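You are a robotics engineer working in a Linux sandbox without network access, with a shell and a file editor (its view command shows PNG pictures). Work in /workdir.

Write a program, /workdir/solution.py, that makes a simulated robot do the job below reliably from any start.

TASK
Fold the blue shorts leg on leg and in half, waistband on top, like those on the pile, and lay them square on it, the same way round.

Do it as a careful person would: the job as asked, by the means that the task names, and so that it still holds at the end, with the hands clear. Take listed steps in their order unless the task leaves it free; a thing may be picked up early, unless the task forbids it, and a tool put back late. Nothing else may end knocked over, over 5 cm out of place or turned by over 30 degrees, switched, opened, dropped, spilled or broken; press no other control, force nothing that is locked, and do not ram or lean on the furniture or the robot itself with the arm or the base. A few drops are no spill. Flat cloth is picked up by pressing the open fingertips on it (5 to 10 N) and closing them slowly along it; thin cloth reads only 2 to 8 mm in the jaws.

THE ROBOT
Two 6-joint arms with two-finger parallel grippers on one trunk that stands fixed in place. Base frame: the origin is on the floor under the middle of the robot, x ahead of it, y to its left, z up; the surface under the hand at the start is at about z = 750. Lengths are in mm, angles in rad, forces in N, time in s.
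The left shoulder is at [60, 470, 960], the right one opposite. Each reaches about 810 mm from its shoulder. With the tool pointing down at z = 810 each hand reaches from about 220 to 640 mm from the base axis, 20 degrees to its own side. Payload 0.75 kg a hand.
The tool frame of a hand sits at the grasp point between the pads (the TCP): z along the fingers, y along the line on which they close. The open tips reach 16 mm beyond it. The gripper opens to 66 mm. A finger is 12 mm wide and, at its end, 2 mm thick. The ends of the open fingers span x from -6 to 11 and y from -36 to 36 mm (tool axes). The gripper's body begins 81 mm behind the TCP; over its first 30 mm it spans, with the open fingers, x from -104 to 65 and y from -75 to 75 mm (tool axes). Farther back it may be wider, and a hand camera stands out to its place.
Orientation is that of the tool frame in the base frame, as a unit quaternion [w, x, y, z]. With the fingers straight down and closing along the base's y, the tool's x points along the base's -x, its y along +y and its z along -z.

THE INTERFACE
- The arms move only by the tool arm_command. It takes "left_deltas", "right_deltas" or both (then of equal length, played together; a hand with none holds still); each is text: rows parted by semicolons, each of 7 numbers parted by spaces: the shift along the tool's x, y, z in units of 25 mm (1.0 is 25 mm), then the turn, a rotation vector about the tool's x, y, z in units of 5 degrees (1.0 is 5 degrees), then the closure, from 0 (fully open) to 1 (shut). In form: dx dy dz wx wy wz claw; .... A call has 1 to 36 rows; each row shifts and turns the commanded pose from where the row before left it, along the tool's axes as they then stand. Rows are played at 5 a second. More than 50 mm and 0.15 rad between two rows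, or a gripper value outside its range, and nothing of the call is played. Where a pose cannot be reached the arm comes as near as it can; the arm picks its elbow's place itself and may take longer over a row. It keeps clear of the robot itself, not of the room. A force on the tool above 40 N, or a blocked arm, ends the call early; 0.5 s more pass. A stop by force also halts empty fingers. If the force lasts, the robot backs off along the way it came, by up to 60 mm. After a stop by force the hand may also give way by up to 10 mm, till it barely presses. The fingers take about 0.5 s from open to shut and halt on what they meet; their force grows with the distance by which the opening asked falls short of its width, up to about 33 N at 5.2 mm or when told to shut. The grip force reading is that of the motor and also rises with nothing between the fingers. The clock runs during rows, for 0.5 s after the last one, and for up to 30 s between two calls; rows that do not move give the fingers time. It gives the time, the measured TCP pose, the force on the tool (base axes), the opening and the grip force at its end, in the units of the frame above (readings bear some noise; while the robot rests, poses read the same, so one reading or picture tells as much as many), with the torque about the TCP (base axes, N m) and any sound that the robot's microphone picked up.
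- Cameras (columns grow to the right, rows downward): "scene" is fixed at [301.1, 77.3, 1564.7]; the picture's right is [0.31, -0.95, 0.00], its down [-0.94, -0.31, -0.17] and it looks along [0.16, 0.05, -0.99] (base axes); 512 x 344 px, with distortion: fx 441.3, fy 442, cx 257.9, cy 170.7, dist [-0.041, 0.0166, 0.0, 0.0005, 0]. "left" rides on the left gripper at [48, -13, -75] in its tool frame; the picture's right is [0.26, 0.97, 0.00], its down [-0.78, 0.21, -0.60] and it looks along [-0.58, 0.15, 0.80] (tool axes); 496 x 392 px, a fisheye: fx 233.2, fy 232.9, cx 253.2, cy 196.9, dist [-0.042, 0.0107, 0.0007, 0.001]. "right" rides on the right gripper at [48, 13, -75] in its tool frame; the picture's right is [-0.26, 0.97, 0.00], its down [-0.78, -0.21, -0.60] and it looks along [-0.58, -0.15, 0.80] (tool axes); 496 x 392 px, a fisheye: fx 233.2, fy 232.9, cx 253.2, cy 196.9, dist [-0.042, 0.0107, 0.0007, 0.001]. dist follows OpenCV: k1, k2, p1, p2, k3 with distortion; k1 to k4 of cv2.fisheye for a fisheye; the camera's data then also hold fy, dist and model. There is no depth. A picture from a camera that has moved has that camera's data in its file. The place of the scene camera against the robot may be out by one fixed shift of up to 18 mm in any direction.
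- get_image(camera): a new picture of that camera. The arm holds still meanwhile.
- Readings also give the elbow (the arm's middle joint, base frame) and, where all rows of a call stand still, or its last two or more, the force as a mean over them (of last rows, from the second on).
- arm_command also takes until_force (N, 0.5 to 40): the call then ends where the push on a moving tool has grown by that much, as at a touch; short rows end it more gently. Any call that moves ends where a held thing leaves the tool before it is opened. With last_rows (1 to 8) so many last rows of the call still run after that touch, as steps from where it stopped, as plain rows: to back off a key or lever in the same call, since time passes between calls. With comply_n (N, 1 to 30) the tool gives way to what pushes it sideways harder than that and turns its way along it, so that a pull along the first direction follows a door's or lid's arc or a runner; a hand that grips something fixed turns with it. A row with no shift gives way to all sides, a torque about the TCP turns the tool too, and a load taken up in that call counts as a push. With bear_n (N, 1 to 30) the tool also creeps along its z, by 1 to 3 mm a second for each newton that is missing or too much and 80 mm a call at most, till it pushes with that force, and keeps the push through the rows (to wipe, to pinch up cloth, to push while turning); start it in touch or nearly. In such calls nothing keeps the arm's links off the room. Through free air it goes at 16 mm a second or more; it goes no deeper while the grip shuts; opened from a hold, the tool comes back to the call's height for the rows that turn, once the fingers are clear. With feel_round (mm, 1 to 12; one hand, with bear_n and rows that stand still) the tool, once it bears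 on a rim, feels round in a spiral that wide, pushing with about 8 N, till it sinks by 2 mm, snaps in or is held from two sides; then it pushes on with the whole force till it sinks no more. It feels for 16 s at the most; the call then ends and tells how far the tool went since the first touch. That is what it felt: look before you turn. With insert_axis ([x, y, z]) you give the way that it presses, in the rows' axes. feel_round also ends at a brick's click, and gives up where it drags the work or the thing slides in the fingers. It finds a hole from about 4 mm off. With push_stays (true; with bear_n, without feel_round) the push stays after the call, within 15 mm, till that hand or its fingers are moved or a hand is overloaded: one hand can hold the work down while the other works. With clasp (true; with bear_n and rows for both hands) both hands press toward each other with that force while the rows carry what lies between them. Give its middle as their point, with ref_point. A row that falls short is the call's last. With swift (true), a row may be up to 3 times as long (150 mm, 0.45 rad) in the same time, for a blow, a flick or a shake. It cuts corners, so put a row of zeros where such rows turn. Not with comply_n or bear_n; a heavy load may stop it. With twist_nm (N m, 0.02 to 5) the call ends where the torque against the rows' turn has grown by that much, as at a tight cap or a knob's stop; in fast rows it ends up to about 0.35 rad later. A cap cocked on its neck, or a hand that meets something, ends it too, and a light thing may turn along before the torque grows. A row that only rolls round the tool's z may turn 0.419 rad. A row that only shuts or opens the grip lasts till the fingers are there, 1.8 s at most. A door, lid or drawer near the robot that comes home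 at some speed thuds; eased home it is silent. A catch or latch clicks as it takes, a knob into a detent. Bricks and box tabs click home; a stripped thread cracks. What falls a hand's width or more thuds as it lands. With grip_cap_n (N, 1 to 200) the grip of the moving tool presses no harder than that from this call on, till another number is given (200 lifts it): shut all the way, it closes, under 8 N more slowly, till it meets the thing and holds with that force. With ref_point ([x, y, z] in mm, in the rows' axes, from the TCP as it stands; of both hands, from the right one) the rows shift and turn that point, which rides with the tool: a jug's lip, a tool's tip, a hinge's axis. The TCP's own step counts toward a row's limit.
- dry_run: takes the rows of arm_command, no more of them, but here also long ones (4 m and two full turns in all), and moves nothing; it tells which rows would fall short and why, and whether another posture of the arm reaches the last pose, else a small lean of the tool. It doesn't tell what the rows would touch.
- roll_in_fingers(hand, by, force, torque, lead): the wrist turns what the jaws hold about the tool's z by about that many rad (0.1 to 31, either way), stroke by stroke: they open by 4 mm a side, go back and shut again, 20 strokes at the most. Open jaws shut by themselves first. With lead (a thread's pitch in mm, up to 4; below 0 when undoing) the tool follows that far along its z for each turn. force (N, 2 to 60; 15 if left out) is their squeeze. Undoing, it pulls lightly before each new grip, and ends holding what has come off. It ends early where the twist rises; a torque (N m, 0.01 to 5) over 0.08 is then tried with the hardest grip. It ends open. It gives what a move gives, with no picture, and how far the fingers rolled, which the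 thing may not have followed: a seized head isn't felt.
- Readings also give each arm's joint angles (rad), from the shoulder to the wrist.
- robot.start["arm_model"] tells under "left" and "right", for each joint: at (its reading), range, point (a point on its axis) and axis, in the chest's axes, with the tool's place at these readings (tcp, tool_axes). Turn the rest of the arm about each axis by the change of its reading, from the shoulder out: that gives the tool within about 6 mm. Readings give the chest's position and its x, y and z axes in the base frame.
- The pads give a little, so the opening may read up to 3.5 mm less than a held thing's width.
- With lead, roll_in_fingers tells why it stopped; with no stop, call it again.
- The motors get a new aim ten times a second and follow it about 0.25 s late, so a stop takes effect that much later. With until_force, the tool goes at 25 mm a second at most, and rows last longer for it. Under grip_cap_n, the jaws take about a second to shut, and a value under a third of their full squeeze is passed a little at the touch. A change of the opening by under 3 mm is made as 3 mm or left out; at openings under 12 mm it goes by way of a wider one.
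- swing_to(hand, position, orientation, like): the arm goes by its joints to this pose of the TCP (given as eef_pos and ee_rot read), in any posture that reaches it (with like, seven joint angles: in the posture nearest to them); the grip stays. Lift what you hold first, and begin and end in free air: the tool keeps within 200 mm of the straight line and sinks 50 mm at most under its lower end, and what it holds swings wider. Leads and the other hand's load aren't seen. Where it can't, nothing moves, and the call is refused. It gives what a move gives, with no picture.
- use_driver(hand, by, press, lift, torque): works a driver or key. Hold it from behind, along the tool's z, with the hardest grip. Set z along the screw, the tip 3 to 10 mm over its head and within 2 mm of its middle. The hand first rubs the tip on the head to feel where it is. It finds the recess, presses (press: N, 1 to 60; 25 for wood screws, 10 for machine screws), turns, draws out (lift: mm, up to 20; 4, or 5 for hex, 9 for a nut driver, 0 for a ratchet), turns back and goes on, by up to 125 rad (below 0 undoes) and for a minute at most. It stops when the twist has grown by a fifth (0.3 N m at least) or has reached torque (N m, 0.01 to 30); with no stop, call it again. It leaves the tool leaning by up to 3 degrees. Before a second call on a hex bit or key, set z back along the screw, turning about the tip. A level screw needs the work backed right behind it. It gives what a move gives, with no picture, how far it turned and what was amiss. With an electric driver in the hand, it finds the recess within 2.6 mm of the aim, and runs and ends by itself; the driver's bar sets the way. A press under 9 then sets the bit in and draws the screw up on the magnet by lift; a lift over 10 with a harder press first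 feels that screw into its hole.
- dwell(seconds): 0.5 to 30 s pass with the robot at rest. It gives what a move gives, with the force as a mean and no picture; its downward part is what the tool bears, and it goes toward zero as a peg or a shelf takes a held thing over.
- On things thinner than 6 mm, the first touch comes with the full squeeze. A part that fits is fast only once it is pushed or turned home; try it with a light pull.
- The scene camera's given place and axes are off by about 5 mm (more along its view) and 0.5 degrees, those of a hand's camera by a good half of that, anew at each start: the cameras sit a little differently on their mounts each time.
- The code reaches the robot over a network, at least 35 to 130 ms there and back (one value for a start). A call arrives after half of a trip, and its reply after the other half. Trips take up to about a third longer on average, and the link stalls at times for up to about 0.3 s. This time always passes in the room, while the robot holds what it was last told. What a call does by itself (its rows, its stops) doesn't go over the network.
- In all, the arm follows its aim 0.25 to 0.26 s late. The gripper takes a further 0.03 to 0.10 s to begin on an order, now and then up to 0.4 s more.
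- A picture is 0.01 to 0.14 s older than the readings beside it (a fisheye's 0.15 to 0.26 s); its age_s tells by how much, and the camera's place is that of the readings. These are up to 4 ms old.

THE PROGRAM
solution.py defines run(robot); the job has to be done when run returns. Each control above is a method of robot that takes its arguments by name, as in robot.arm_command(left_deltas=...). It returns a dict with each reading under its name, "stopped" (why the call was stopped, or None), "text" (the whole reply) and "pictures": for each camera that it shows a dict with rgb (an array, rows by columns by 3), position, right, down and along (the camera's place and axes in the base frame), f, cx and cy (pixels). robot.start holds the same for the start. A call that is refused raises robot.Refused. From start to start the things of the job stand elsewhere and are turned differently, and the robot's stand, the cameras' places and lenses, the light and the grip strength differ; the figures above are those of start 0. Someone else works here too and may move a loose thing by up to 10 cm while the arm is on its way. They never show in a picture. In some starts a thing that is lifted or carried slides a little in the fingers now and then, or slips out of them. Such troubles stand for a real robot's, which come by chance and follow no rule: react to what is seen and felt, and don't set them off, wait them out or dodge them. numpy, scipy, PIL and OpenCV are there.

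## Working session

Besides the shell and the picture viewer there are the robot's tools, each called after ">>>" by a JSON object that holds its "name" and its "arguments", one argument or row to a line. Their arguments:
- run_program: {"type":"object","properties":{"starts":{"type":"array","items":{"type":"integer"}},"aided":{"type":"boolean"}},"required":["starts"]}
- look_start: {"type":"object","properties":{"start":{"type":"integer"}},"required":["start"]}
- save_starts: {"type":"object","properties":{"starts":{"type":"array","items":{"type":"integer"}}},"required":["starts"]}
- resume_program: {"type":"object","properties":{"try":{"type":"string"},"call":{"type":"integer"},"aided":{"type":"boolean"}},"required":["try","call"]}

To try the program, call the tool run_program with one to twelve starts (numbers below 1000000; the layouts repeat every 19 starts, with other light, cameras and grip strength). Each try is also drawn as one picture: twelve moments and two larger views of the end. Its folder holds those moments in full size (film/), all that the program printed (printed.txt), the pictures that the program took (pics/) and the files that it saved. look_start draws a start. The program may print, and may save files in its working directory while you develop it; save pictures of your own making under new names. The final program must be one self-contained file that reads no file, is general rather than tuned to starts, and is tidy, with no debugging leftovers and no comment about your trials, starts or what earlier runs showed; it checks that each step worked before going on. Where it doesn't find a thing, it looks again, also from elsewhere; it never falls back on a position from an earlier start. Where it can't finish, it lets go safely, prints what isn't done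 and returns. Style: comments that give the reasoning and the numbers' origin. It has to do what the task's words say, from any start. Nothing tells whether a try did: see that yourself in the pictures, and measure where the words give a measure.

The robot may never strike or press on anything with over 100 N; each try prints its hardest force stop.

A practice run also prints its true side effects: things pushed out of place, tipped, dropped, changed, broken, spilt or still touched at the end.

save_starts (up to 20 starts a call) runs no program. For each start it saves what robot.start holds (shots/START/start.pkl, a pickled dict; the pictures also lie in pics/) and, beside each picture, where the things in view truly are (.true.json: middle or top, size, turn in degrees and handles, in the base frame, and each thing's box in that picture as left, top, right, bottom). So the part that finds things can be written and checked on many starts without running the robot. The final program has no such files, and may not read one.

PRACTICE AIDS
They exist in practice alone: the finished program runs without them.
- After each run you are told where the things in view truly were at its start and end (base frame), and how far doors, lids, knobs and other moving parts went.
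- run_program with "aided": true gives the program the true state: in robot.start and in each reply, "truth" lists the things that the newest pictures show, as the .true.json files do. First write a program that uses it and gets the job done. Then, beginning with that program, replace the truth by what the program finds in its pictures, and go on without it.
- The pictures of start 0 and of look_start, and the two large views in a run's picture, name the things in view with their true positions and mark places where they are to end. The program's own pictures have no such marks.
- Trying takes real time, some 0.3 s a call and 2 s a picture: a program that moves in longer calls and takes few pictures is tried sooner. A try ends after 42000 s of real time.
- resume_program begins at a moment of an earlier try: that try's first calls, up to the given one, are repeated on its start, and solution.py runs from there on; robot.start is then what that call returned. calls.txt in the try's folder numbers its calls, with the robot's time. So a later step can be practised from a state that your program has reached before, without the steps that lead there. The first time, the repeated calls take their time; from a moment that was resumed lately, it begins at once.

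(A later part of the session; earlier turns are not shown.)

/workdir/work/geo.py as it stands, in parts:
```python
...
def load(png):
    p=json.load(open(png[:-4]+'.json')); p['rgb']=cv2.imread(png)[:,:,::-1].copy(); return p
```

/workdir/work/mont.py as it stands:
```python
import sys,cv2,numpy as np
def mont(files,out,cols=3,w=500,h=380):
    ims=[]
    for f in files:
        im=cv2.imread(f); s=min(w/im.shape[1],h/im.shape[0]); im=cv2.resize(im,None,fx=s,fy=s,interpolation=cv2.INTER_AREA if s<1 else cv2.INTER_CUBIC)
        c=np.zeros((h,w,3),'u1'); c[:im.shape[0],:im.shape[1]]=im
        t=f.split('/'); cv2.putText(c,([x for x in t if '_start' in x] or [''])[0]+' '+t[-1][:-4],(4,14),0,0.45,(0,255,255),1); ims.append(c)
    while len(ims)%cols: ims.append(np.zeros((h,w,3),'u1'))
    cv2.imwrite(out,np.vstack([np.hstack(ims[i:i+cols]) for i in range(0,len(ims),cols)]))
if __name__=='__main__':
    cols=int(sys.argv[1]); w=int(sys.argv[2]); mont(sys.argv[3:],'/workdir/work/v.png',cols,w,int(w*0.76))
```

```bash
cd /workdir; cat src/b_vision.py; cat work/dbg.py
```

```text
# ------------------------------------------------------------------ vision

def sample(image, pixels):
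    return map_coordinates(image, [pixels[..., 1], pixels[..., 0]], order=1, mode='constant')


class View:
    """A picture, with its camera placed as the present calibration has it."""

    def __init__(self, picture, mount):
        self.picture, self.mount = picture, mount
        self.rgb = np.asarray(picture['rgb'], np.float32)
        self.given = (np.array(picture['position'], float), np.array([picture[k] for k in ('right', 'down', 'along')], float))
        self.focal, self.centre = np.array([picture['f'], picture['fy']]), np.array([picture['cx'], picture['cy']])
        if isinstance(mount, Arm):
            self.pivot, self.sensitivity = mount.reading[0], mount.sensitivity(mount.joints)
        else:
            self.pivot, self.sensitivity = self.given[0], np.eye(6)
        red, blue = self.rgb[..., 0], self.rgb[..., 2]
        # Blue cloth gives about 0.4 here, the table about 0 and the beige pile about -0.15.
        self.tint = (blue - red) / (blue + red + 20)
        self.edge_rays = self.rays(np.array(self.blue_edge()))

    def camera(self, offsets=None):
        error = self.sensitivity @ (self.mount.offsets if offsets is None else offsets)
        rotation = turn(np.radians(error[3:]))
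        return self.pivot + error[:3] + rotation @ (self.given[0] - self.pivot), self.given[1] @ rotation.T

    def distort(self, rays):
        k, (x, y, z) = self.picture['dist'], np.moveaxis(rays, -1, 0)
        if self.picture['model'] == 'fisheye':
            r = np.maximum(np.hypot(x, y), 1e-9)
            angle = np.arctan2(r, z)
            t = angle * angle
            scale = angle * (1 + t * (k[0] + t * (k[1] + t * (k[2] + t * k[3])))) / r
            return np.stack([x * scale, y * scale], -1)
        x, y = x / np.maximum(z, 1e-6), y / np.maximum(z, 1e-6)
        t = np.minimum(x * x + y * y, 1.5)
        scale = 1 + t * (k[0] + t * (k[1] + t * k[4]))
        return np.stack([x * scale + 2 * k[2] * x * y + k[3] * (t + 2 * x * x),
                         y * scale + 2 * k[3] * x * y + k[2] * (t + 2 * y * y)], -1)

    def rays(self, pixels):
        """Directions, in the camera's axes, in which these pixels look."""
        wanted = (pixels - self.centre) / self.focal
        guess = wanted
        for _ in range(8):
            r = np.maximum(np.linalg.norm(guess, axis=-1, keepdims=True), 1e-9)
            angle = r if self.picture['model'] == 'fisheye' else np.arctan(r)
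            rays = np.concatenate([guess / r * np.sin(angle), np.cos(angle)], -1)
            guess = guess + wanted - self.distort(rays)
        return rays

    def pixels(self, points):
        position, axes = self.camera()
        return self.distort((points - position) @ axes.T) * self.focal + self.centre

    def ground(self, rays, z, offsets=None):
        """Where rays meet the level plane at z."""
        position, axes = self.camera(offsets)
        rays = rays @ axes
        return position + rays * ((z - position[2]) / np.minimum(rays[..., 2:], -0.05))

    def blue_edge(self):
        """Pixels where blue cloth meets something light, and their neighbours one pixel outward."""
        red, blue = self.rgb[..., 0], self.rgb[..., 2]
        cloth = (self.tint > 0.25) & (blue > 45)
        table = (np.abs(self.tint) < 0.12) & (self.rgb.min(2) > 80)
        if cloth.sum() < 200 or table.sum() < 200:
            return np.zeros((2, 0, 2))
        # This measure is zero on the table, lit or shaded, and linear across a blurred edge.
        excess = cv2.GaussianBlur(blue - float(np.median(blue[table] / red[table])) * red, (0, 0), 0.7)
        level = 0.45 * np.median(excess[cloth])
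        contours = cv2.findContours((excess > level).astype(np.uint8), cv2.RETR_LIST, cv2.CHAIN_APPROX_NONE)[0]
        pixels = np.vstack([c[::3, 0] for c in contours if len(c) > 40] + [np.zeros((0, 2), int)])
        slope = np.stack([sample(g, pixels) for g in np.gradient(excess)[::-1]], -1)
        steep = np.linalg.norm(slope, axis=1, keepdims=True) + 1e-6
        out = -slope / steep
        pixels = pixels + out * np.clip((sample(excess, pixels)[:, None] - level) / steep, 0, 1.5)
        # Edges against the black fingers and arms are not the cloth's own.
        own = ((sample(red, pixels + 4 * out) > sample(red, pixels - 4 * out) + 20) & (steep[:, 0] > level / 5)
               & (sample(self.tint, pixels + 5 * out) < 0.15) & (sample(self.tint, pixels - 4 * out) > 0.22))
        return pixels[own], pixels[own] + out[own]

    def edge(self, z=CLOTH, offsets=None):
        """The cloth's edge on the plane at z, with each point's uncertainty in mm."""
        points, beside = self.ground(self.edge_rays, z, offsets)
        return points, np.hypot(1.5, np.linalg.norm(points - beside, axis=1))

    def colours(self, points):
        """Colours seen at these points; black outside the picture."""
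        pixels = self.pixels(points)
        return np.stack([sample(self.rgb[..., i], pixels) for i in range(3)], -1)


class SceneMount:
    """The fixed camera's error: a shift (mm) and a turn (degrees)."""
    offsets = np.zeros(6)


class Outline:
    """A polygon in (u, v) with its signed distance map."""

    def __init__(self, corners):
        self.corners = np.array(corners, float)
        self.low = self.corners.min(0) - 150
        mask = np.zeros(np.ceil(self.corners.max(0) + 150 - self.low).astype(int), np.uint8)
        cv2.fillPoly(mask, [np.round((self.corners - self.low)[:, ::-1] * 8).astype(np.int32)], 1, shift=3)
        self.map = np.where(mask, 1 - distance_transform_edt(mask), distance_transform_edt(1 - mask))

    def distance(self, uv):
        return map_coordinates(self.map, np.moveaxis(uv - self.low, -1, 0), order=1, mode='nearest')


# One half of the flat shorts, measured in pictures: u from the hems to the waist, v from the
# centre seam. The points run from the crotch round the hem and the hip to the waist.
HALF = [(193, 0), (191, 6), (186, 11), (178, 15), (160, 19), (100, 25), (0, 35), (0, 319), (20, 319), (100, 312),
        (160, 306), (177, 303), (193, 291), (200, 289), (240, 285), (280, 277), (320, 264), (360, 248), (400, 228),
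        (430, 213), (445, 203), (486, 201), (483, 120), (483, 0)]
FLAT = Outline(HALF + [(u, -v) for u, v in HALF[-2:0:-1]])


def blue_and_bare(colours):
    """Which colours are blue cloth, and which surely are not (the black robot is neither)."""
    tint = (colours[..., 2] - colours[..., 0]) / (colours[..., 2] + colours[..., 0] + 20)
    return (tint > 0.22) & (colours[..., 2] > 40), (tint < 0.15) & (colours.max(-1) > 90)


def search(views, outline, around, spread):
    """Coarse pose of an outline: the one that agrees best with the blue area, within `spread`."""
    grid = np.stack(np.meshgrid(np.arange(100, 950, 12.0), np.arange(-650, 950, 12.0), [CLOTH]), -1).reshape(-1, 3)
    votes = np.zeros(len(grid))
    for view in views:
        blue, bare = blue_and_bare(view.colours(grid))
        position = view.camera()[0]
        votes += (blue * 1.0 - bare) * ((position[2] - CLOTH) / np.linalg.norm(grid - position, axis=1) > 0.4)
    grid, votes = grid[votes != 0], np.sign(votes[votes != 0])
    best, spread = around.values(), np.array(spread, float)
    for _ in range(4):
        tries = best + np.stack(np.meshgrid(*[np.linspace(-1, 1, 7)] * 3), -1).reshape(-1, 3) * spread
        best = max(tries, key=lambda pose: votes @ (outline.distance(Frame(*pose).local(grid)) < 0))
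        spread = spread / 2.5
    return Frame(*best)


def calibrate(views, shorts):
    """Fits the flat shorts' pose and the errors of the arms and the scene camera to the outline seen.

    Returns the pose and each view's median misfit, in units of its uncertainty.
    """
    mounts = list(dict.fromkeys(view.mount for view in views))
    # Spread of the errors: degrees per joint and mm for an arm; mm and degrees for the scene camera.
    spreads = [[1, 1.5, 1.5, 2.5, 1.5, 3.5, 7, 7, 7] if isinstance(m, Arm) else [10, 10, 10, 0.5, 0.5, 0.5] for m in mounts]
    cuts = np.cumsum([3] + [len(s) for s in spreads])[:-1]

    def misfits(x):
        pose, *parts = np.split(x, cuts)
        frame, found = Frame(*pose), []
        for view in views:
            points, blur = view.edge(CLOTH, parts[mounts.index(view.mount)])
            found.append(FLAT.distance(frame.local(points)) / blur)
        return found

    def residuals(x, scale):
        parts = np.split(x, cuts)[1:]
        # Neighbouring edge points err alike, so about ten of them count as one measurement.
        misfit = np.concatenate(misfits(x))
        misfit = np.sign(misfit) * scale * np.sqrt(np.log1p((misfit / scale) ** 2) / 10)
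        # The fingertips themselves are only some millimetres off, however the joints share the error.
        tips = [view.sensitivity[:3] @ parts[mounts.index(view.mount)] / 15 for view in views if isinstance(view.mount, Arm)]
        return np.concatenate([misfit, x[3:] / np.concatenate(spreads), *tips])

    x = np.concatenate([shorts.values()] + [m.offsets for m in mounts])
    for scale in (8.0, 3.0, 1.0):
        x = least_squares(residuals, x, args=(scale,), max_nfev=15).x
    for mount, part in zip(mounts, np.split(x, cuts)[1:]):
        mount.offsets = part
    return Frame(*x[:3]), [np.median(np.abs(m)) if len(m) else 0.0 for m in misfits(x)]


def fit(views, outline, frame, keep, z=CLOTH):
    """Refines an outline's pose on those edge points whose (u, v) pass `keep`.

    Returns the pose and the (u, v) of the points that agree with it.
    """
    points, blur = (np.concatenate(part) for part in zip(*(view.edge(z) for view in views)))
    for scale in (8.0, 3.0, 1.0):
        uv = frame.local(points)
        used = keep(*uv.T) & (np.abs(outline.distance(uv)) < 60)
        if used.sum() < 15:
            return frame, uv[:0]
        frame = Frame(*least_squares(lambda pose: outline.distance(Frame(*pose).local(points[used])) / blur[used],
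                                     frame.values(), loss='cauchy', f_scale=scale).x)
    uv = frame.local(points[used])
    return frame, uv[np.abs(outline.distance(uv)) < 2 * blur[used]]


import time, pickle
np.set_printoptions(precision=1, suppress=True, linewidth=200)
T0 = time.time(); LOG = open('log.txt', 'w'); NPIC = [0]
def log(*a): print(*a, file=LOG, flush=True)
def show(job, tag, names=HANDS):
    for n in names:
        a = job.hands[n]; p, R = a.pose()
        log(f"{tag} t={job.hands.time:.1f} {n[0]} tip={p.round()} off={(a.reading[0]-a.command[0]).round()} F={a.force.round()} gap={a.gap} sq={a.squeeze}")
def snap(job, tag, cams=('scene',)):
    for c in cams:
        r = job.robot.get_image(camera=c); p = r['pictures'][c]; NPIC[0] += 1
        cv2.imwrite(f'k{NPIC[0]:02d}_{tag}_{c}.png', np.asarray(p['rgb'])[..., ::-1])
        pos, axes = View(p, job.scene if c == 'scene' else job.hands[c]).camera()
        pickle.dump(dict({k: v for k, v in p.items() if k != 'rgb'}, position=pos, right=axes[0], down=axes[1], along=axes[2]), open(f'k{NPIC[0]:02d}_{tag}_{c}.pkl', 'wb'))
        for t in r.get('truth') or []:
            if 'own_corners' in t and c == cams[0]: log('  #', tag, 'own', np.array(t['own_corners']).astype(int).tolist(), 'neck', t['neck'], 'top', t['top_z'])
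            elif 'folded' in t['name']:
                now = (t['centre'], t.get('yaw'))
                if job.__dict__.setdefault('seen', {}).get(t['name']) != now: log('  #', tag, t['name'][7:12], *now)
                job.seen[t['name']] = now
def which(robot):
    return tuple(int(v) for v in [t for t in robot.start['truth'] if 'own_corners' in t][0]['centre'][:2])
_play = Hands.play
def play(self, paths, **o):
    s = _play(self, paths, **o)
    if s: log('!! STOPPED', round(self.time, 1), list(paths), s)
    return s
Hands.play = play
```

```bash
cd /workdir; cat work/e7.py; cat work/fake.py; cat work/fk.sh work/mk.sh
```

```text
FOLDED_ONCE = Outline([(u, -v) for u, v in HALF])

class Job:
    def __init__(self, robot):
        self.robot, self.hands, self.scene = robot, Hands(robot), SceneMount()

    def look(self, camera):
        return View(self.robot.get_image(camera=camera)['pictures'][camera], self.scene if camera == 'scene' else self.hands[camera])

    def survey(self):
        hands = self.hands
        views = [View(p, self.scene if c == 'scene' else hands[c]) for c, p in self.robot.start['pictures'].items()]
        shorts, _ = calibrate(views, search(views, FLAT, Frame(250, 0, 0), (150, 250, 40)))
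        for u, v, z in ((170, 150, 1000), (30, 150, 870)):
            hands.move({n: [(*hands[n].outstretched(shorts.point(u, s * v, z), shorts.yaw), 0)] for n, s in zip(HANDS, (1, -1))}, hold=1)
            views += [self.look(n) for n in HANDS]
        shorts, misfit = calibrate(views, shorts)
        log('shorts', shorts.values(), np.round(misfit, 2).tolist())
        return shorts

    def hover(self, poses, height, claw, exact=True):
        hands = self.hands
        hands.move({n: [(p + (height + 30) * UP, R, claw), (p + height * UP, R)] for n, (p, R) in poses.items()})
        if exact:
            hands.settle({n: (p + height * UP, R) for n, (p, R) in poses.items()})

    def touch(self, name, force, floor=CLOTH):
        arm = self.hands[name]
        for _ in range(3):
            if self.hands.bear(name, [arm.claw] * 6, force) < 6 or arm.pose()[0][2] < floor + 1: break
        show(self, 'touch', [name])

    def shut(self, name, force=6):
        hands, arm, mode = self.hands, self.hands[name], self.p['grip']
        slow = list(np.linspace(0, 0.7, 7)[1:])
        if mode == 'fast': hands.bear(name, slow + [1] * 5, force)
        else:
            hands.bear(name, slow + [0.85, 1, 1, 1, 1], force); show(self, 'shut0', [name])
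            if arm.squeeze < 18:
                if mode == 'again': hands.bear(name, [1 - (arm.gap + 5) / 66] * 2 + [1] * 4, force)
                else: hands.bear(name, [1] * 4, force, grip_cap_n=32)
        show(self, 'shut', [name])

    def rise(self, names, height=60, claw=None):
        self.hands.shift({n: height * UP for n in names}, claw); self.hands.resync(*names)

    def pinch_pose(self, name, tip, yaw):
        for d in range(0, 60, 5):
            for y in (yaw + d, yaw - d):
                pose = self.hands[name].level(tip, y)
                if pose and pose[1][2, 2] < -0.85: return pose
        return self.hands[name].level(tip, bearing(tip - self.hands[name].shoulder))

    def slide_legs(self, shorts, u, v, by):
        hands = self.hands
        def pose(n, s, w, z=CLOTH):
            tip = shorts.point(u, s * w, z); R = orient(shorts.yaw, 20, shorts.yaw - 90 * s)
            return (tip, R) if hands[n].reaches(tip, R) else hands[n].outstretched(tip, shorts.yaw)
        self.hover({n: (pose(n, s, v)[0], pose(n, s, v - by)[1]) for n, s in zip(HANDS, (1, -1))}, 12, 1, False)
        for n in HANDS: self.touch(n, 4)
        hands.shift({n: -s * by * shorts.v for n, s in zip(HANDS, (1, -1))}, step=15); show(self, 'slid')
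        self.rise(HANDS, 70, None)

    def first_fold(self, shorts):
        hands = self.hands; L, R = hands['left'], hands['right']; uH = 50
        self.slide_legs(shorts, 45, 150, 55)
        hands.move({'left': [(*L.outstretched(shorts.point(300, 280, 850), 0), 1)], 'right': [(*R.outstretched(shorts.point(25, 0, 830), shorts.yaw), 0)]}, hold=1)
        snap(self, 'gap', ['right']); H = shorts.point(uH, 0)
        W0 = shorts.point(435, 0); yaw = bearing(W0 - H)
        pose = self.pinch_pose('right', H, shorts.yaw); self.hover({'right': pose}, 12, 0)
        self.touch('right', 6); self.shut('right'); snap(self, 'H', ['right'])
        H = R.pose()[0]
        for psi in range(20, 60, 2):
            W = H + (435 - uH) * heading(psi)
            if L.reaches(W, orient(psi, 20, psi), 570): break
        P = shorts.point(400, 165)
        self.hover({'left': L.outstretched(P, 0)}, 12, 1, False); self.touch('left', 4)
        below = L.command[0][2] - L.reading[0][2] + L.pose()[0][2] - P[2]
        angs = np.linspace(0, psi - yaw, 7)[1:]
        hands.move({'left': [L.outstretched(H + turn(np.radians(a) * UP) @ at_height(P - H, 0) + (P[2] - H[2] + below) * UP, a) for a in angs],
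                    'right': [(H + 8 * UP, turn(np.radians(a) * UP) @ pose[1]) for a in angs]}, step=35); show(self, 'dragged')
        self.rise(['left'], 70)
        seat = Frame(*(H - uH * heading(psi))[:2], psi)
        hands.move({'left': [(*L.outstretched(seat.point(360, 20, 900), psi), 0)]}, hold=1)
        view = self.look('left'); snap(self, 'dragged', ['scene', 'left'])
        seat, uv = fit([view], FLAT, seat, lambda u, v: u > 330); log('seat', seat.values(), len(uv), 'neck', seat.point(483, 0))
        W = seat.point(435, 0); pose = self.pinch_pose('left', W, seat.yaw); log('W', W, np.linalg.norm(W - H))
        self.hover({'left': pose}, 12, 0)
        self.touch('left', 6); self.shut('left'); snap(self, 'W', ['left'])
        span = 435 - uH - 4
        def both(W, psi, zH):
            H = at_height(W - np.sqrt(span ** 2 - (zH - W[2]) ** 2) * heading(psi), zH)
            return {'left': L.outstretched(W, psi, 590), 'right': R.outstretched(H, psi)}
        def go(seq, **kw):
            seq = [both(*s) for s in seq]; hands.move({n: [s[n] for s in seq] for n in HANDS}, **kw)
        W = L.pose()[0]; H = R.pose()[0]; psi0 = bearing(W - H)
        Ws, psis = np.array([680, 0, 1030.]), 47
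        go([(W + 60 * UP, psi0, W[2] + 60)]); show(self, 'lift'); hands.resync(*HANDS)
        W = W + 60 * UP
        go([(W + (Ws - W) * s, psi0 + (psis - psi0) * s, W[2] + (1050 - W[2]) * s) for s in np.linspace(0, 1, 6)[1:]], hold=2); show(self, 'top'); snap(self, 'top', ['scene', 'left', 'right'])
        travel, speed = self.p['travel'], self.p['speed']; n = round(7 / speed); m = round(3 / speed)
        go([(at_height(Ws, 995), psis, 1008)], hold=1); show(self, 'low'); snap(self, 'low', ['scene'])
        seq = [(at_height(Ws + 30 * s * heading(130), 995 - 70 * s), psis - 15 * s, 1008 - 30 * s) for s in np.linspace(0, 1, m + 1)[1:]]
        W = seq[-1][0]
        for a in np.linspace(0, 1, n + 1)[1:]:
            s = a + 0.16 * np.sin(np.pi * a); h = 1 - a + 0.16 * np.sin(np.pi * a)
            seq.append((at_height(W + (travel - 30) * s * heading(116), 768 + 157 * h), 32 - (13 if travel < 250 else 10) * s, 768 + 210 * h))
        go(seq, **(dict(step=140, swift=True) if speed > 1 else dict(step=48))); show(self, 'down'); snap(self, 'down')
        hands.shift({n: 0 * UP for n in HANDS}, 0.5); self.rise(HANDS, 90)
        psi = seq[-1][1] - 4
        return Frame(*(seq[-1][0] - 435 * heading(psi) + 33 * heading(psi + 90))[:2], psi)

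    def find_piece(self, piece):
        hands = self.hands
        hands.move({n: [(*hands[n].outstretched(piece.point(200, v, 980), piece.yaw), 0)] for n, v in zip(HANDS, (60, -280))}, hold=1)
        views = [self.look(n) for n in HANDS]; snap(self, 'piece', ['left', 'right', 'scene'])
        piece = search(views, FOLDED_ONCE, piece, (60, 60, 15)); piece, uv = fit(views, FOLDED_ONCE, piece, lambda u, v: u > -100, 762)
        log('piece', piece.values(), len(uv), sum(v.edge_rays.shape[1] for v in views))
        return piece

    def shift_piece(self, piece, by):
        hands = self.hands; R = hands['right']
        hands.move({'left': [([300, 450, 1000], orient(0), 0)]})
        self.hover({'right': R.outstretched(piece.point(245, -215), piece.yaw + 90)}, 20, 0, False); self.touch('right', 4, 762)
        hands.shift({'right': -by * piece.v}, step=20); self.rise(['right'], 90)
        return self.find_piece(Frame(*piece.point(0, -by)[:2], piece.yaw))

    def find_pile(self, pile):
        self.hands.move({'left': [(*self.hands['left'].outstretched(pile.point(-60, 0, 1030), 0), 0)]}, hold=1)
        snap(self, 'pile', ['left']); c, yaw = self.seen['folded beige shorts']
        return Frame(c[0], c[1], yaw + 90)

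    def drag_pile(self, pile, goal, at, z, force):
        hands = self.hands; L = hands['left']
        self.hover({'left': L.outstretched(pile.point(*at, z), pile.yaw)}, 15, 0, False); self.touch('left', force, z)
        p = L.pose()[0]; uv = pile.local(p)
        way = [L.outstretched(Frame(*(pile.values() + (goal.values() - pile.values()) * s)).point(*uv, p[2] - 1.2 * force), pile.yaw + (goal.yaw - pile.yaw) * s) for s in np.linspace(0, 1, 5)[1:]]
        hands.move({'left': way}, step=25); show(self, 'pulled', ['left']); self.rise(['left'], 80); log('goal', goal.values())
        return self.find_pile(goal)

    def push_pile(self, pile, goal):
        hands = self.hands; L = hands['left']
        def pose(f, v, z): return f.point(0, v, z), orient(f.yaw - 90, 10, f.yaw + 90)
        self.hover({'left': pose(pile, -195, 757)}, 30, 0, False); hands.move({'left': [pose(pile, -195, 765)]}); hands.settle({'left': pose(pile, -195, 757)}); show(self, 'beside', ['left'])
        hands.move({'left': [pose(Frame(*(pile.values() + (goal.values() - pile.values()) * s)), -160, 757) for s in np.linspace(0, 1, 5)]}, step=22); show(self, 'pushed', ['left'])
        hands.shift({'left': -30 * goal.v}); self.rise(['left'], 100); log('goal', goal.values())
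        return self.find_pile(goal)

    def second_fold(self, piece, pile):
        hands = self.hands; L, R = hands['left'], hands['right']; p = self.p
        a = piece.yaw; out = {'left': 1, 'right': -1}; lean = {'left': 25, 'right': p['lean']}
        tips = {'left': piece.point(207, -p['inset'] - 3, 760), 'right': piece.point(207, -288 + p['inset'], 760)}
        def pose(n, tip, psi, pitch=0, most=85):
            for more in range(0, 40, 3):
                for q in range(int(pitch), most + 1, 3):
                    Q = turn(np.radians(q) * heading(psi - 90)) @ orient(psi - 90 * out[n], lean[n] + more, psi - 90 * out[n])
                    if hands[n].reaches(tip, Q, 590): return tip, Q
                if n == 'right' and most and more >= 9: return None
        self.hover({n: pose(n, tips[n], a, 0, 0) for n in HANDS}, 14, 0); show(self, 'overP'); snap(self, 'overP', ['scene', 'left', 'right'])
        for n in HANDS:
            self.touch(n, 6, 760); self.shut(n)
        snap(self, 'gripped', ['scene', 'left', 'right'])
        tips = {n: hands[n].pose()[0] for n in HANDS}; span = np.linalg.norm(tips['left'] - tips['right']); log('span', span)
        def both(left, psi, tilt, pitch):
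            for back in range(0, 300, 5):
                l = left - back * heading(psi + 90); r = l - np.sqrt(span ** 2 - tilt ** 2) * heading(psi + 90) - tilt * UP
                poses = {'left': pose('left', l, psi, pitch), 'right': pose('right', r, psi, pitch)}
                if poses['right']:
                    if back: log('back', back)
                    return poses
        def go(seq, **kw):
            seq = [both(*s) for s in seq]; hands.move({n: [s[n] for s in seq] for n in HANDS}, **kw)
        l = tips['left']; tilt = p['tilt']
        go([(l + 60 * UP, a, 0, 0)]); hands.resync(*HANDS); show(self, 'lift2'); snap(self, 'lift2', ['scene', 'left', 'right'])
        v = 158 - p['inset'] - 3; start = pile.point(139 + 50, v, 1035)
        mid = at_height(l + 0.5 * (start - l)[0] * heading(0), 1035)
        go([(at_height(l, 940), a, tilt / 2, 10), (mid, (a + pile.yaw) / 2, tilt, 25), (start, pile.yaw, tilt, 40)], hold=2); show(self, 'top2'); snap(self, 'top2', ['scene', 'left', 'right'])
        go([(pile.point(139 + 35, v, 965 + tilt), pile.yaw, tilt, 40)], hold=1); snap(self, 'low2', ['scene'])
        seq = []
        for t in np.linspace(0, 1, round(8 / p['speed']) + 1)[1:]:
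            s = t + 0.13 * np.sin(np.pi * t); h = 1 - t + 0.2 * np.sin(np.pi * t)
            seq.append((pile.point(174 - (174 + 139 - 28) * s, v, 802 + (163 + tilt) * h), pile.yaw, tilt * h, 40 - 15 * t))
        go(seq, **(dict(step=140, swift=True) if p['speed'] > 1 else dict(step=48))); show(self, 'down2')
        hands.settle(both(*seq[-1]), 4, 1); show(self, 'down2'); snap(self, 'down2', ['scene'])
        hands.shift({n: 0 * UP for n in HANDS}, 0.65); hands.shift({n: -60 * hands[n].command[1][:, 2] for n in HANDS}, step=25); self.rise(HANDS, 70)
        hands.move({'right': [([300, -200, 1030], orient(30, 15, 30), 0)]}); snap(self, 'laid', ['scene'])

def run(robot):
    job = Job(robot); c = which(robot); job.p = p = dict(zip('grip speed travel shift lean inset tilt back'.split(), PLAN[c])); log(p)
    shorts = job.survey()
    piece = job.find_piece(job.first_fold(shorts))
    if p['shift']: piece = job.shift_piece(piece, p['shift'])
    job.hands.move({'right': [([330, -300, 1000], orient(0), 0)]})
    home = job.find_pile(Frame(400, shorts.origin[1] + 560, 0))
    outline = np.array([piece.point(u, 0) for u in range(0, 480, 10)]); h = float(np.clip(home.yaw, -8, 5))
    for y in range(220, 600, 5):
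        goal = Frame(375, y, h)
        if not (np.abs(goal.local(outline)) < [139 + 25, 158 + 25]).all(1).any(): break
    pile = job.drag_pile(home, goal, (0, -100), 782, 6)
    if np.linalg.norm(pile.origin - goal.origin) > 20: pile = job.drag_pile(pile, Frame(*goal.origin[:2], pile.yaw), (0, -30), 782, 6)
    piece = job.find_piece(piece)
    job.second_fold(piece, pile)
    pile = job.find_pile(pile)
    if p['back'] == 'push': job.push_pile(pile, home)
    else: job.drag_pile(pile, home, (0, 60), 800, 8)
    snap(job, 'end', ['left', 'scene'])

PLAN = {(462, 64): ('fast', 1, 220, 0, 45, 20, 0, 'push'), (498, 135): ('again', 1.7, 220, 0, 45, 20, 30, 'top'), (452, 56): ('cap', 1, 290, 150, 45, 20, 30, 'push'),
        (431, 17): ('fast', 1.7, 290, 150, 45, 15, 0, 'top'), (449, -97): ('again', 1, 220, 120, 45, 15, 30, 'top'), (432, 2): ('cap', 1.7, 220, 120, 35, 20, 30, 'push'),
        (469, -14): ('fast', 1, 290, 180, 35, 25, 45, 'top'), (448, -65): ('again', 1.7, 290, 180, 45, 25, 0, 'push'), (448, 85): ('again', 1, 220, 100, 45, 20, 45, 'push'),
        (471, -11): ('fast', 1.7, 220, 0, 45, 25, 30, 'top')}
"""kinematic stand-in for catching coding errors and unreachable poses"""
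import pickle,json,sys,numpy as np
from scipy.spatial.transform import Rotation as Rot
class Fake:
    class Refused(Exception): pass
    def __init__(s,n,ns):
        s.start=pickle.load(open(f'/workdir/shots/{n}/start.pkl','rb')); s.start['truth']=json.load(open(f'/workdir/shots/{n}/pics/000_scene.true.json'))['things']
        s.ns=ns; s.arm={h:ns['Arm'](h,s.start) for h in ('left','right')}; s.st=dict(s.start); s.t=0
        s.cmd={h:(np.array(s.start[h+'_eef_pos']),a.reading[1]) for h,a in s.arm.items()}
        s.p0=dict(s.start['pictures']); s.c0=dict(s.cmd)
    def arm_command(s,**k):
        for h in s.arm:
            if h+'_deltas' not in k: continue
            p,R=s.cmd[h]; a=s.arm[h]; rows=[list(map(float,r.split())) for r in k[h+'_deltas'].split(';')]; worst=0; jump=0
            for r in rows:
                assert np.linalg.norm(r[:3])*25<=50 and np.radians(np.linalg.norm(r[3:6])*5)<=0.15 and 0<=r[6]<=1,r
                p=p+R@np.array(r[:3])*25; R=R@Rot.from_rotvec(np.radians(np.array(r[3:6])*5)).as_matrix()
                q=a.solve((p+16*R[:,2],R),a.joints); jump=max(jump,np.abs(q-a.joints).max()); a.joints=q; worst=max(worst,np.linalg.norm(a.chain(q)[0]-p-16*R[:,2]))
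            if 'bear_n' in k: p=p.copy(); p[2]=752-16*R[2,2]+34*abs(R[2,1])*(1-r[6])
            if worst>4 or jump>0.45: print('   !! short',h,round(worst),'jump',round(jump,2),p.round(),a.joints.round(2))
            s.cmd[h]=(p-([0,0,1.2*k['bear_n']] if 'bear_n' in k else np.zeros(3)),R); x,y,z,w=Rot.from_matrix(R).as_quat()
            s.st.update({h+'_eef_pos':p,h+'_ee_rot':[w,x,y,z],h+'_joint angles':np.insert(a.joints,2,0),h+'_finger_gap':max(4,66*(1-r[6]))})
        s.t+=0.2*len(rows)+0.6; s.st['t']=s.t; s.st['stopped']=None; return s.st
    def get_image(s,camera): return dict(s.st,pictures={camera:s.p0[camera]})
if __name__=='__main__':
    ns={}; exec(compile(open('/workdir/solution.py').read(),'solution.py','exec'),ns)
    if len(sys.argv)>2: exec(sys.argv[2],ns)
    ns['run'](Fake(int(sys.argv[1]),ns))
#!/bin/sh
cd /tmp/f; for s in "$@"; do echo == $s; timeout 300 python /workdir/work/fake.py $s "
def fit(views,o,f,k,z=754): return f,np.zeros((0,2))
_s=search
def search(v,o,a,s): return _s(v,o,a,s) if o is FLAT else a
_fp=Job.find_pile
def fp(self,p):
    self.seen={'folded beige shorts':([p.origin[0],p.origin[1]],p.yaw-90)}
    return _fp(self,p)
Job.find_pile=fp
def snap(*a): pass
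" 2>&1 | tail -${N:-8}; grep -E "^(back|goal)" log.txt | tr '\n' ' '; echo; done
#!/bin/sh
cd /workdir; cat src/a_core.py src/b_vision.py work/dbg.py "$@" > solution.py; python -m py_compile solution.py
```

View /workdir/start0/pics/000_scene.png

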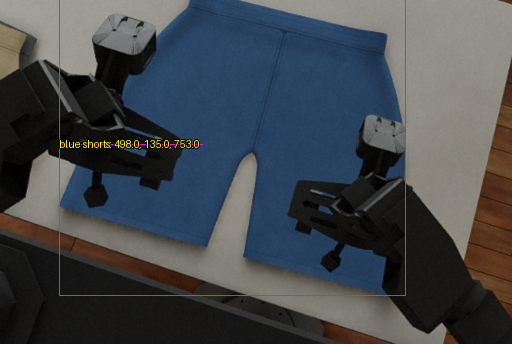

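```bash
cd /workdir; ls runs | tail -30; ls runs/009_start2; cat work/ks.py work/kt.py; python - <<'E'
import pickle,numpy as np,json
s=pickle.load(open('shots/2/start.pkl','rb'))
for h in ('left','right'): print(h,s['arm_model'][h])
print(json.dumps(json.load(open('shots/2/pics/000_scene.true.json')))[:2500])
E
```

```text
005_start15
005_start2
005_start7
005_start8
005_start9
006_start14
006_start2
006_start3
006_start8
007_start1
007_start14
007_start15
007_start2
007_start3
007_start7
007_start8
007_start9
008_start8
009_start1
009_start10
009_start11
009_start12
009_start14
009_start15
009_start16
009_start2
009_start3
009_start7
009_start8
009_start9
calls.txt
film
film.png
k01_gap_scene.pkl
k01_gap_scene.png
k02_gap_right.pkl
k02_gap_right.png
k03_overH_right.pkl
k03_overH_right.png
k04_H_right.pkl
k04_H_right.png
k05_H_scene.pkl
k05_H_scene.png
k06_dragged_scene.pkl
k06_dragged_scene.png
k07_W_left.pkl
k07_W_left.png
k08_W_scene.pkl
k08_W_scene.png
k09_lift_scene.pkl
k09_lift_scene.png
k10_lift_right.pkl
k10_lift_right.png
k11_top_scene.pkl
k11_top_scene.png
k12_top_left.pkl
k12_top_left.png
k13_top_right.pkl
k13_top_right.png
k14_mid_scene.pkl
k14_mid_scene.png
k15_down_scene.pkl
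k15_down_scene.png
k16_folded_scene.pkl
k16_folded_scene.png
k17_piece_left.pkl
k17_piece_left.png
k18_piece_right.pkl
k18_piece_right.png
k19_overP_scene.pkl
k19_overP_scene.png
k20_overP_left.pkl
k20_overP_left.png
k21_overP_right.pkl
k21_overP_right.png
k22_gripped_scene.pkl
k22_gripped_scene.png
k23_gripped_left.pkl
k23_gripped_left.png
k24_gripped_right.pkl
k24_gripped_right.png
k25_lift2_scene.pkl
k25_lift2_scene.png
k26_lift2_left.pkl
k26_lift2_left.png
k27_lift2_right.pkl
k27_lift2_right.png
k28_top2_scene.pkl
k28_top2_scene.png
k29_top2_left.pkl
k29_top2_left.png
k30_top2_right.pkl
k30_top2_right.png
k31_mid2_scene.pkl
k31_mid2_scene.png
k32_down2_scene.pkl
k32_down2_scene.png
k33_laid_scene.pkl
k33_laid_scene.png
k34_laid_right.pkl
k34_laid_right.png
k35_drag_scene.pkl
k35_drag_scene.png
k36_drag_scene.pkl
k36_drag_scene.png
k37_drag_scene.pkl
k37_drag_scene.png
k38_end_left.pkl
k38_end_left.png
k39_end_scene.pkl
k39_end_scene.png
log.txt
pics
printed.txt
solution.py
import sys,glob
sys.path.insert(0,'/workdir/work')
from mont import mont
# ks.py RUN tag_cam[:i],... width starts...   one row per start (or wraps at COLS env)
import os
run=sys.argv[1]; tags=sys.argv[2].split(','); w=int(sys.argv[3]); fs=[]
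for s in sys.argv[4:]:
    for t in tags:
        t,_,i=t.partition(':'); l=sorted(glob.glob(f'/workdir/runs/{run}_start{s}/k*_{t}.png')); 
        fs.append(l[min(int(i or 0),len(l)-1)] if l else '/workdir/work/none.png')
mont(fs,'/workdir/work/v.png',int(os.environ.get('COLS',len(tags))),w,int(w*(0.675 if all('scene' in t for t in tags) else 0.79)))
"""kt.py RUN tags res x0,x1,y0,y1,z cols starts... : rectified top views of the k-pictures"""
import sys,glob,pickle,cv2,numpy as np
ns={}; exec(open('/workdir/src/a_core.py').read()+open('/workdir/src/b_vision.py').read(),ns)
def view(f):
    p=pickle.load(open(f[:-4]+'.pkl','rb')); p['rgb']=cv2.imread(f)[...,::-1]; return ns['View'](p,ns['SceneMount']())
def find(run,s,t):
    t,_,i=t.partition(':'); l=sorted(glob.glob(f'/workdir/runs/{run}_start{s}/k*_{t}.png')); return l[min(int(i or 0),len(l)-1)] if l else None
def top(v,x0,x1,y0,y1,z,res):
    X,Y=np.meshgrid(np.arange(x1,x0,-res),np.arange(y1,y0,-res),indexing='ij')
    im=np.ascontiguousarray(np.clip(v.colours(np.stack([X,Y,X*0+z],-1))*(1.0),0,255).astype('u1')[...,::-1])
    for x in range(-1000,1000,100):
        if x0<x<x1: r=int((x1-x)/res); cv2.line(im,(0,r),(8,r),(0,255,255)); cv2.putText(im,str(x),(10,r+4),0,0.35,(0,0,255))
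    for y in range(-1000,1000,100):
        if y0<y<y1: c=int((y1-y)/res); cv2.line(im,(c,0),(c,8),(0,255,255)); cv2.putText(im,str(y),(c-10,20),0,0.35,(0,0,255))
    return im
def sheet(ims,cols):
    while len(ims)%cols: ims.append(ims[0]*0)
    cv2.imwrite('/workdir/work/v.png',np.vstack([np.hstack(ims[i:i+cols]) for i in range(0,len(ims),cols)]))
if __name__=='__main__':
    run,tags,res=sys.argv[1],sys.argv[2].split(','),float(sys.argv[3]); box=list(map(float,sys.argv[4].split(','))); ims=[]
    for s in sys.argv[6:]:
        for t in tags:
            f=find(run,s,t)
            if not f: ims.append(ims[0]*0); continue
            im=top(view(f),*box,res); cv2.putText(im,f'{s} {t}',(30,im.shape[0]-6),0,0.45,(0,255,255)); ims.append(im)
    sheet(ims,int(sys.argv[5]))
left {'at': [0.23806, 0.06388, 0.00017, 1.7469, -0.00105, 1.35054, 0.23649], 'range': [[-3.05433, 3.05433], [-1.81514, 1.22173], [0.0, 0.0], [0.03491, 3.10669], [-3.05433, 3.05433], [-1.8326, 2.19911], [-3.05433, 3.05433]], 'point': [[60.0, 470.0, -48.1], [60.0, 470.0, 0.0], [60.0, 470.0, 0.0], [136.4, 451.5, 295.6], [325.1, 405.6, 248.0], [419.5, 382.7, 224.3], [417.6, 383.3, 119.6]], 'axis': [[0.0, 0.0, -1.0], [0.2359, 0.9718, 0.0], [0.0, 0.0, 0.0], [0.2359, 0.9718, 0.0], [-0.9439, 0.2291, 0.2377], [0.2361, 0.9717, 0.0011], [0.0189, -0.0057, 0.9998]], 'slides': [False, False, False, False, False, False, False], 'tcp': [415.8, 383.9, 24.6], 'tool_axes': [[-0.9998, 0.0011, 0.0181], [0.0012, 1.0, 0.0057], [-0.0181, 0.0057, -0.9998]]}
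right {'at': [1.00077, 0.72239, 0.0, 0.82781, 0.00175, 1.61687, 0.99135], 'range': [[-3.05433, 3.05433], [-1.81514, 1.22173], [0.0, 0.0], [0.03491, 3.10669], [-3.05433, 3.05433], [-1.8326, 2.19911], [-3.05433, 3.05433]], 'point': [[60.0, -470.0, -48.0], [60.0, -470.0, 0.0], [60.0, -470.0, 0.0], [191.1, -265.4, 185.7], [299.1, -97.1, 189.9], [353.0, -12.9, 191.9], [351.4, -15.0, 87.2]], 'axis': [[0.0, 0.0, 1.0], [-0.8419, 0.5397, 0.0], [0.0, 0.0, 0.0], [-0.8419, 0.5397, 0.0], [0.5396, 0.8417, 0.0207], [-0.8419, 0.5396, 0.0017], [-0.0151, -0.0204, -0.9997]], 'slides': [False, False, False, False, False, False, False], 'tcp': [350.1, -17.0, -7.7], 'tool_axes': [[-0.9999, -0.0085, 0.0145], [-0.0088, 0.9998, -0.0203], [-0.0143, -0.0204, -0.9997]]}
{"time_s": 0.0, "things": [{"name": "blue shorts", "centre": [462.0, 64.0, 753.0], "corners": [[233.0, 388.0, 756.0], [215.0, -246.0, 756.0], [698.0, -137.0, 760.0], [709.0, 256.0, 757.0]], "top_z": 767.0, "own_corners": [[215.0, -246.0, 756.0], [233.0, 388.0, 756.0], [709.0, 256.0, 757.0], [698.0, -137.0, 760.0]], "lies_open": 1.0, "neck": [704.0, 57.0, 753.0], "box": [142, 57, 493, 282]}, {"name": "folded beige shorts", "centre": [424.0, 645.0, 774.0], "size": [317.0, 278.0, 16.0], "yaw": -88.0, "tilt": 0, "foot_top_z": [766.0, 782.0], "box": [-3, 121, 97, 250]}, {"name": "folded grey shorts", "centre": [417.0, 631.0, 758.0], "size": [317.0, 278.0, 16.0], "yaw": -91.0, "tilt": 0, "foot_top_z": [747.0, 768.0], "box": [42, 121, 104, 248]}]}
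```

```bash
cd /workdir; python work/ks.py 009 top_scene,folded_scene,top2_scene,laid_scene,end_left 380 2 11 12 14
```

```text
(no output)
```

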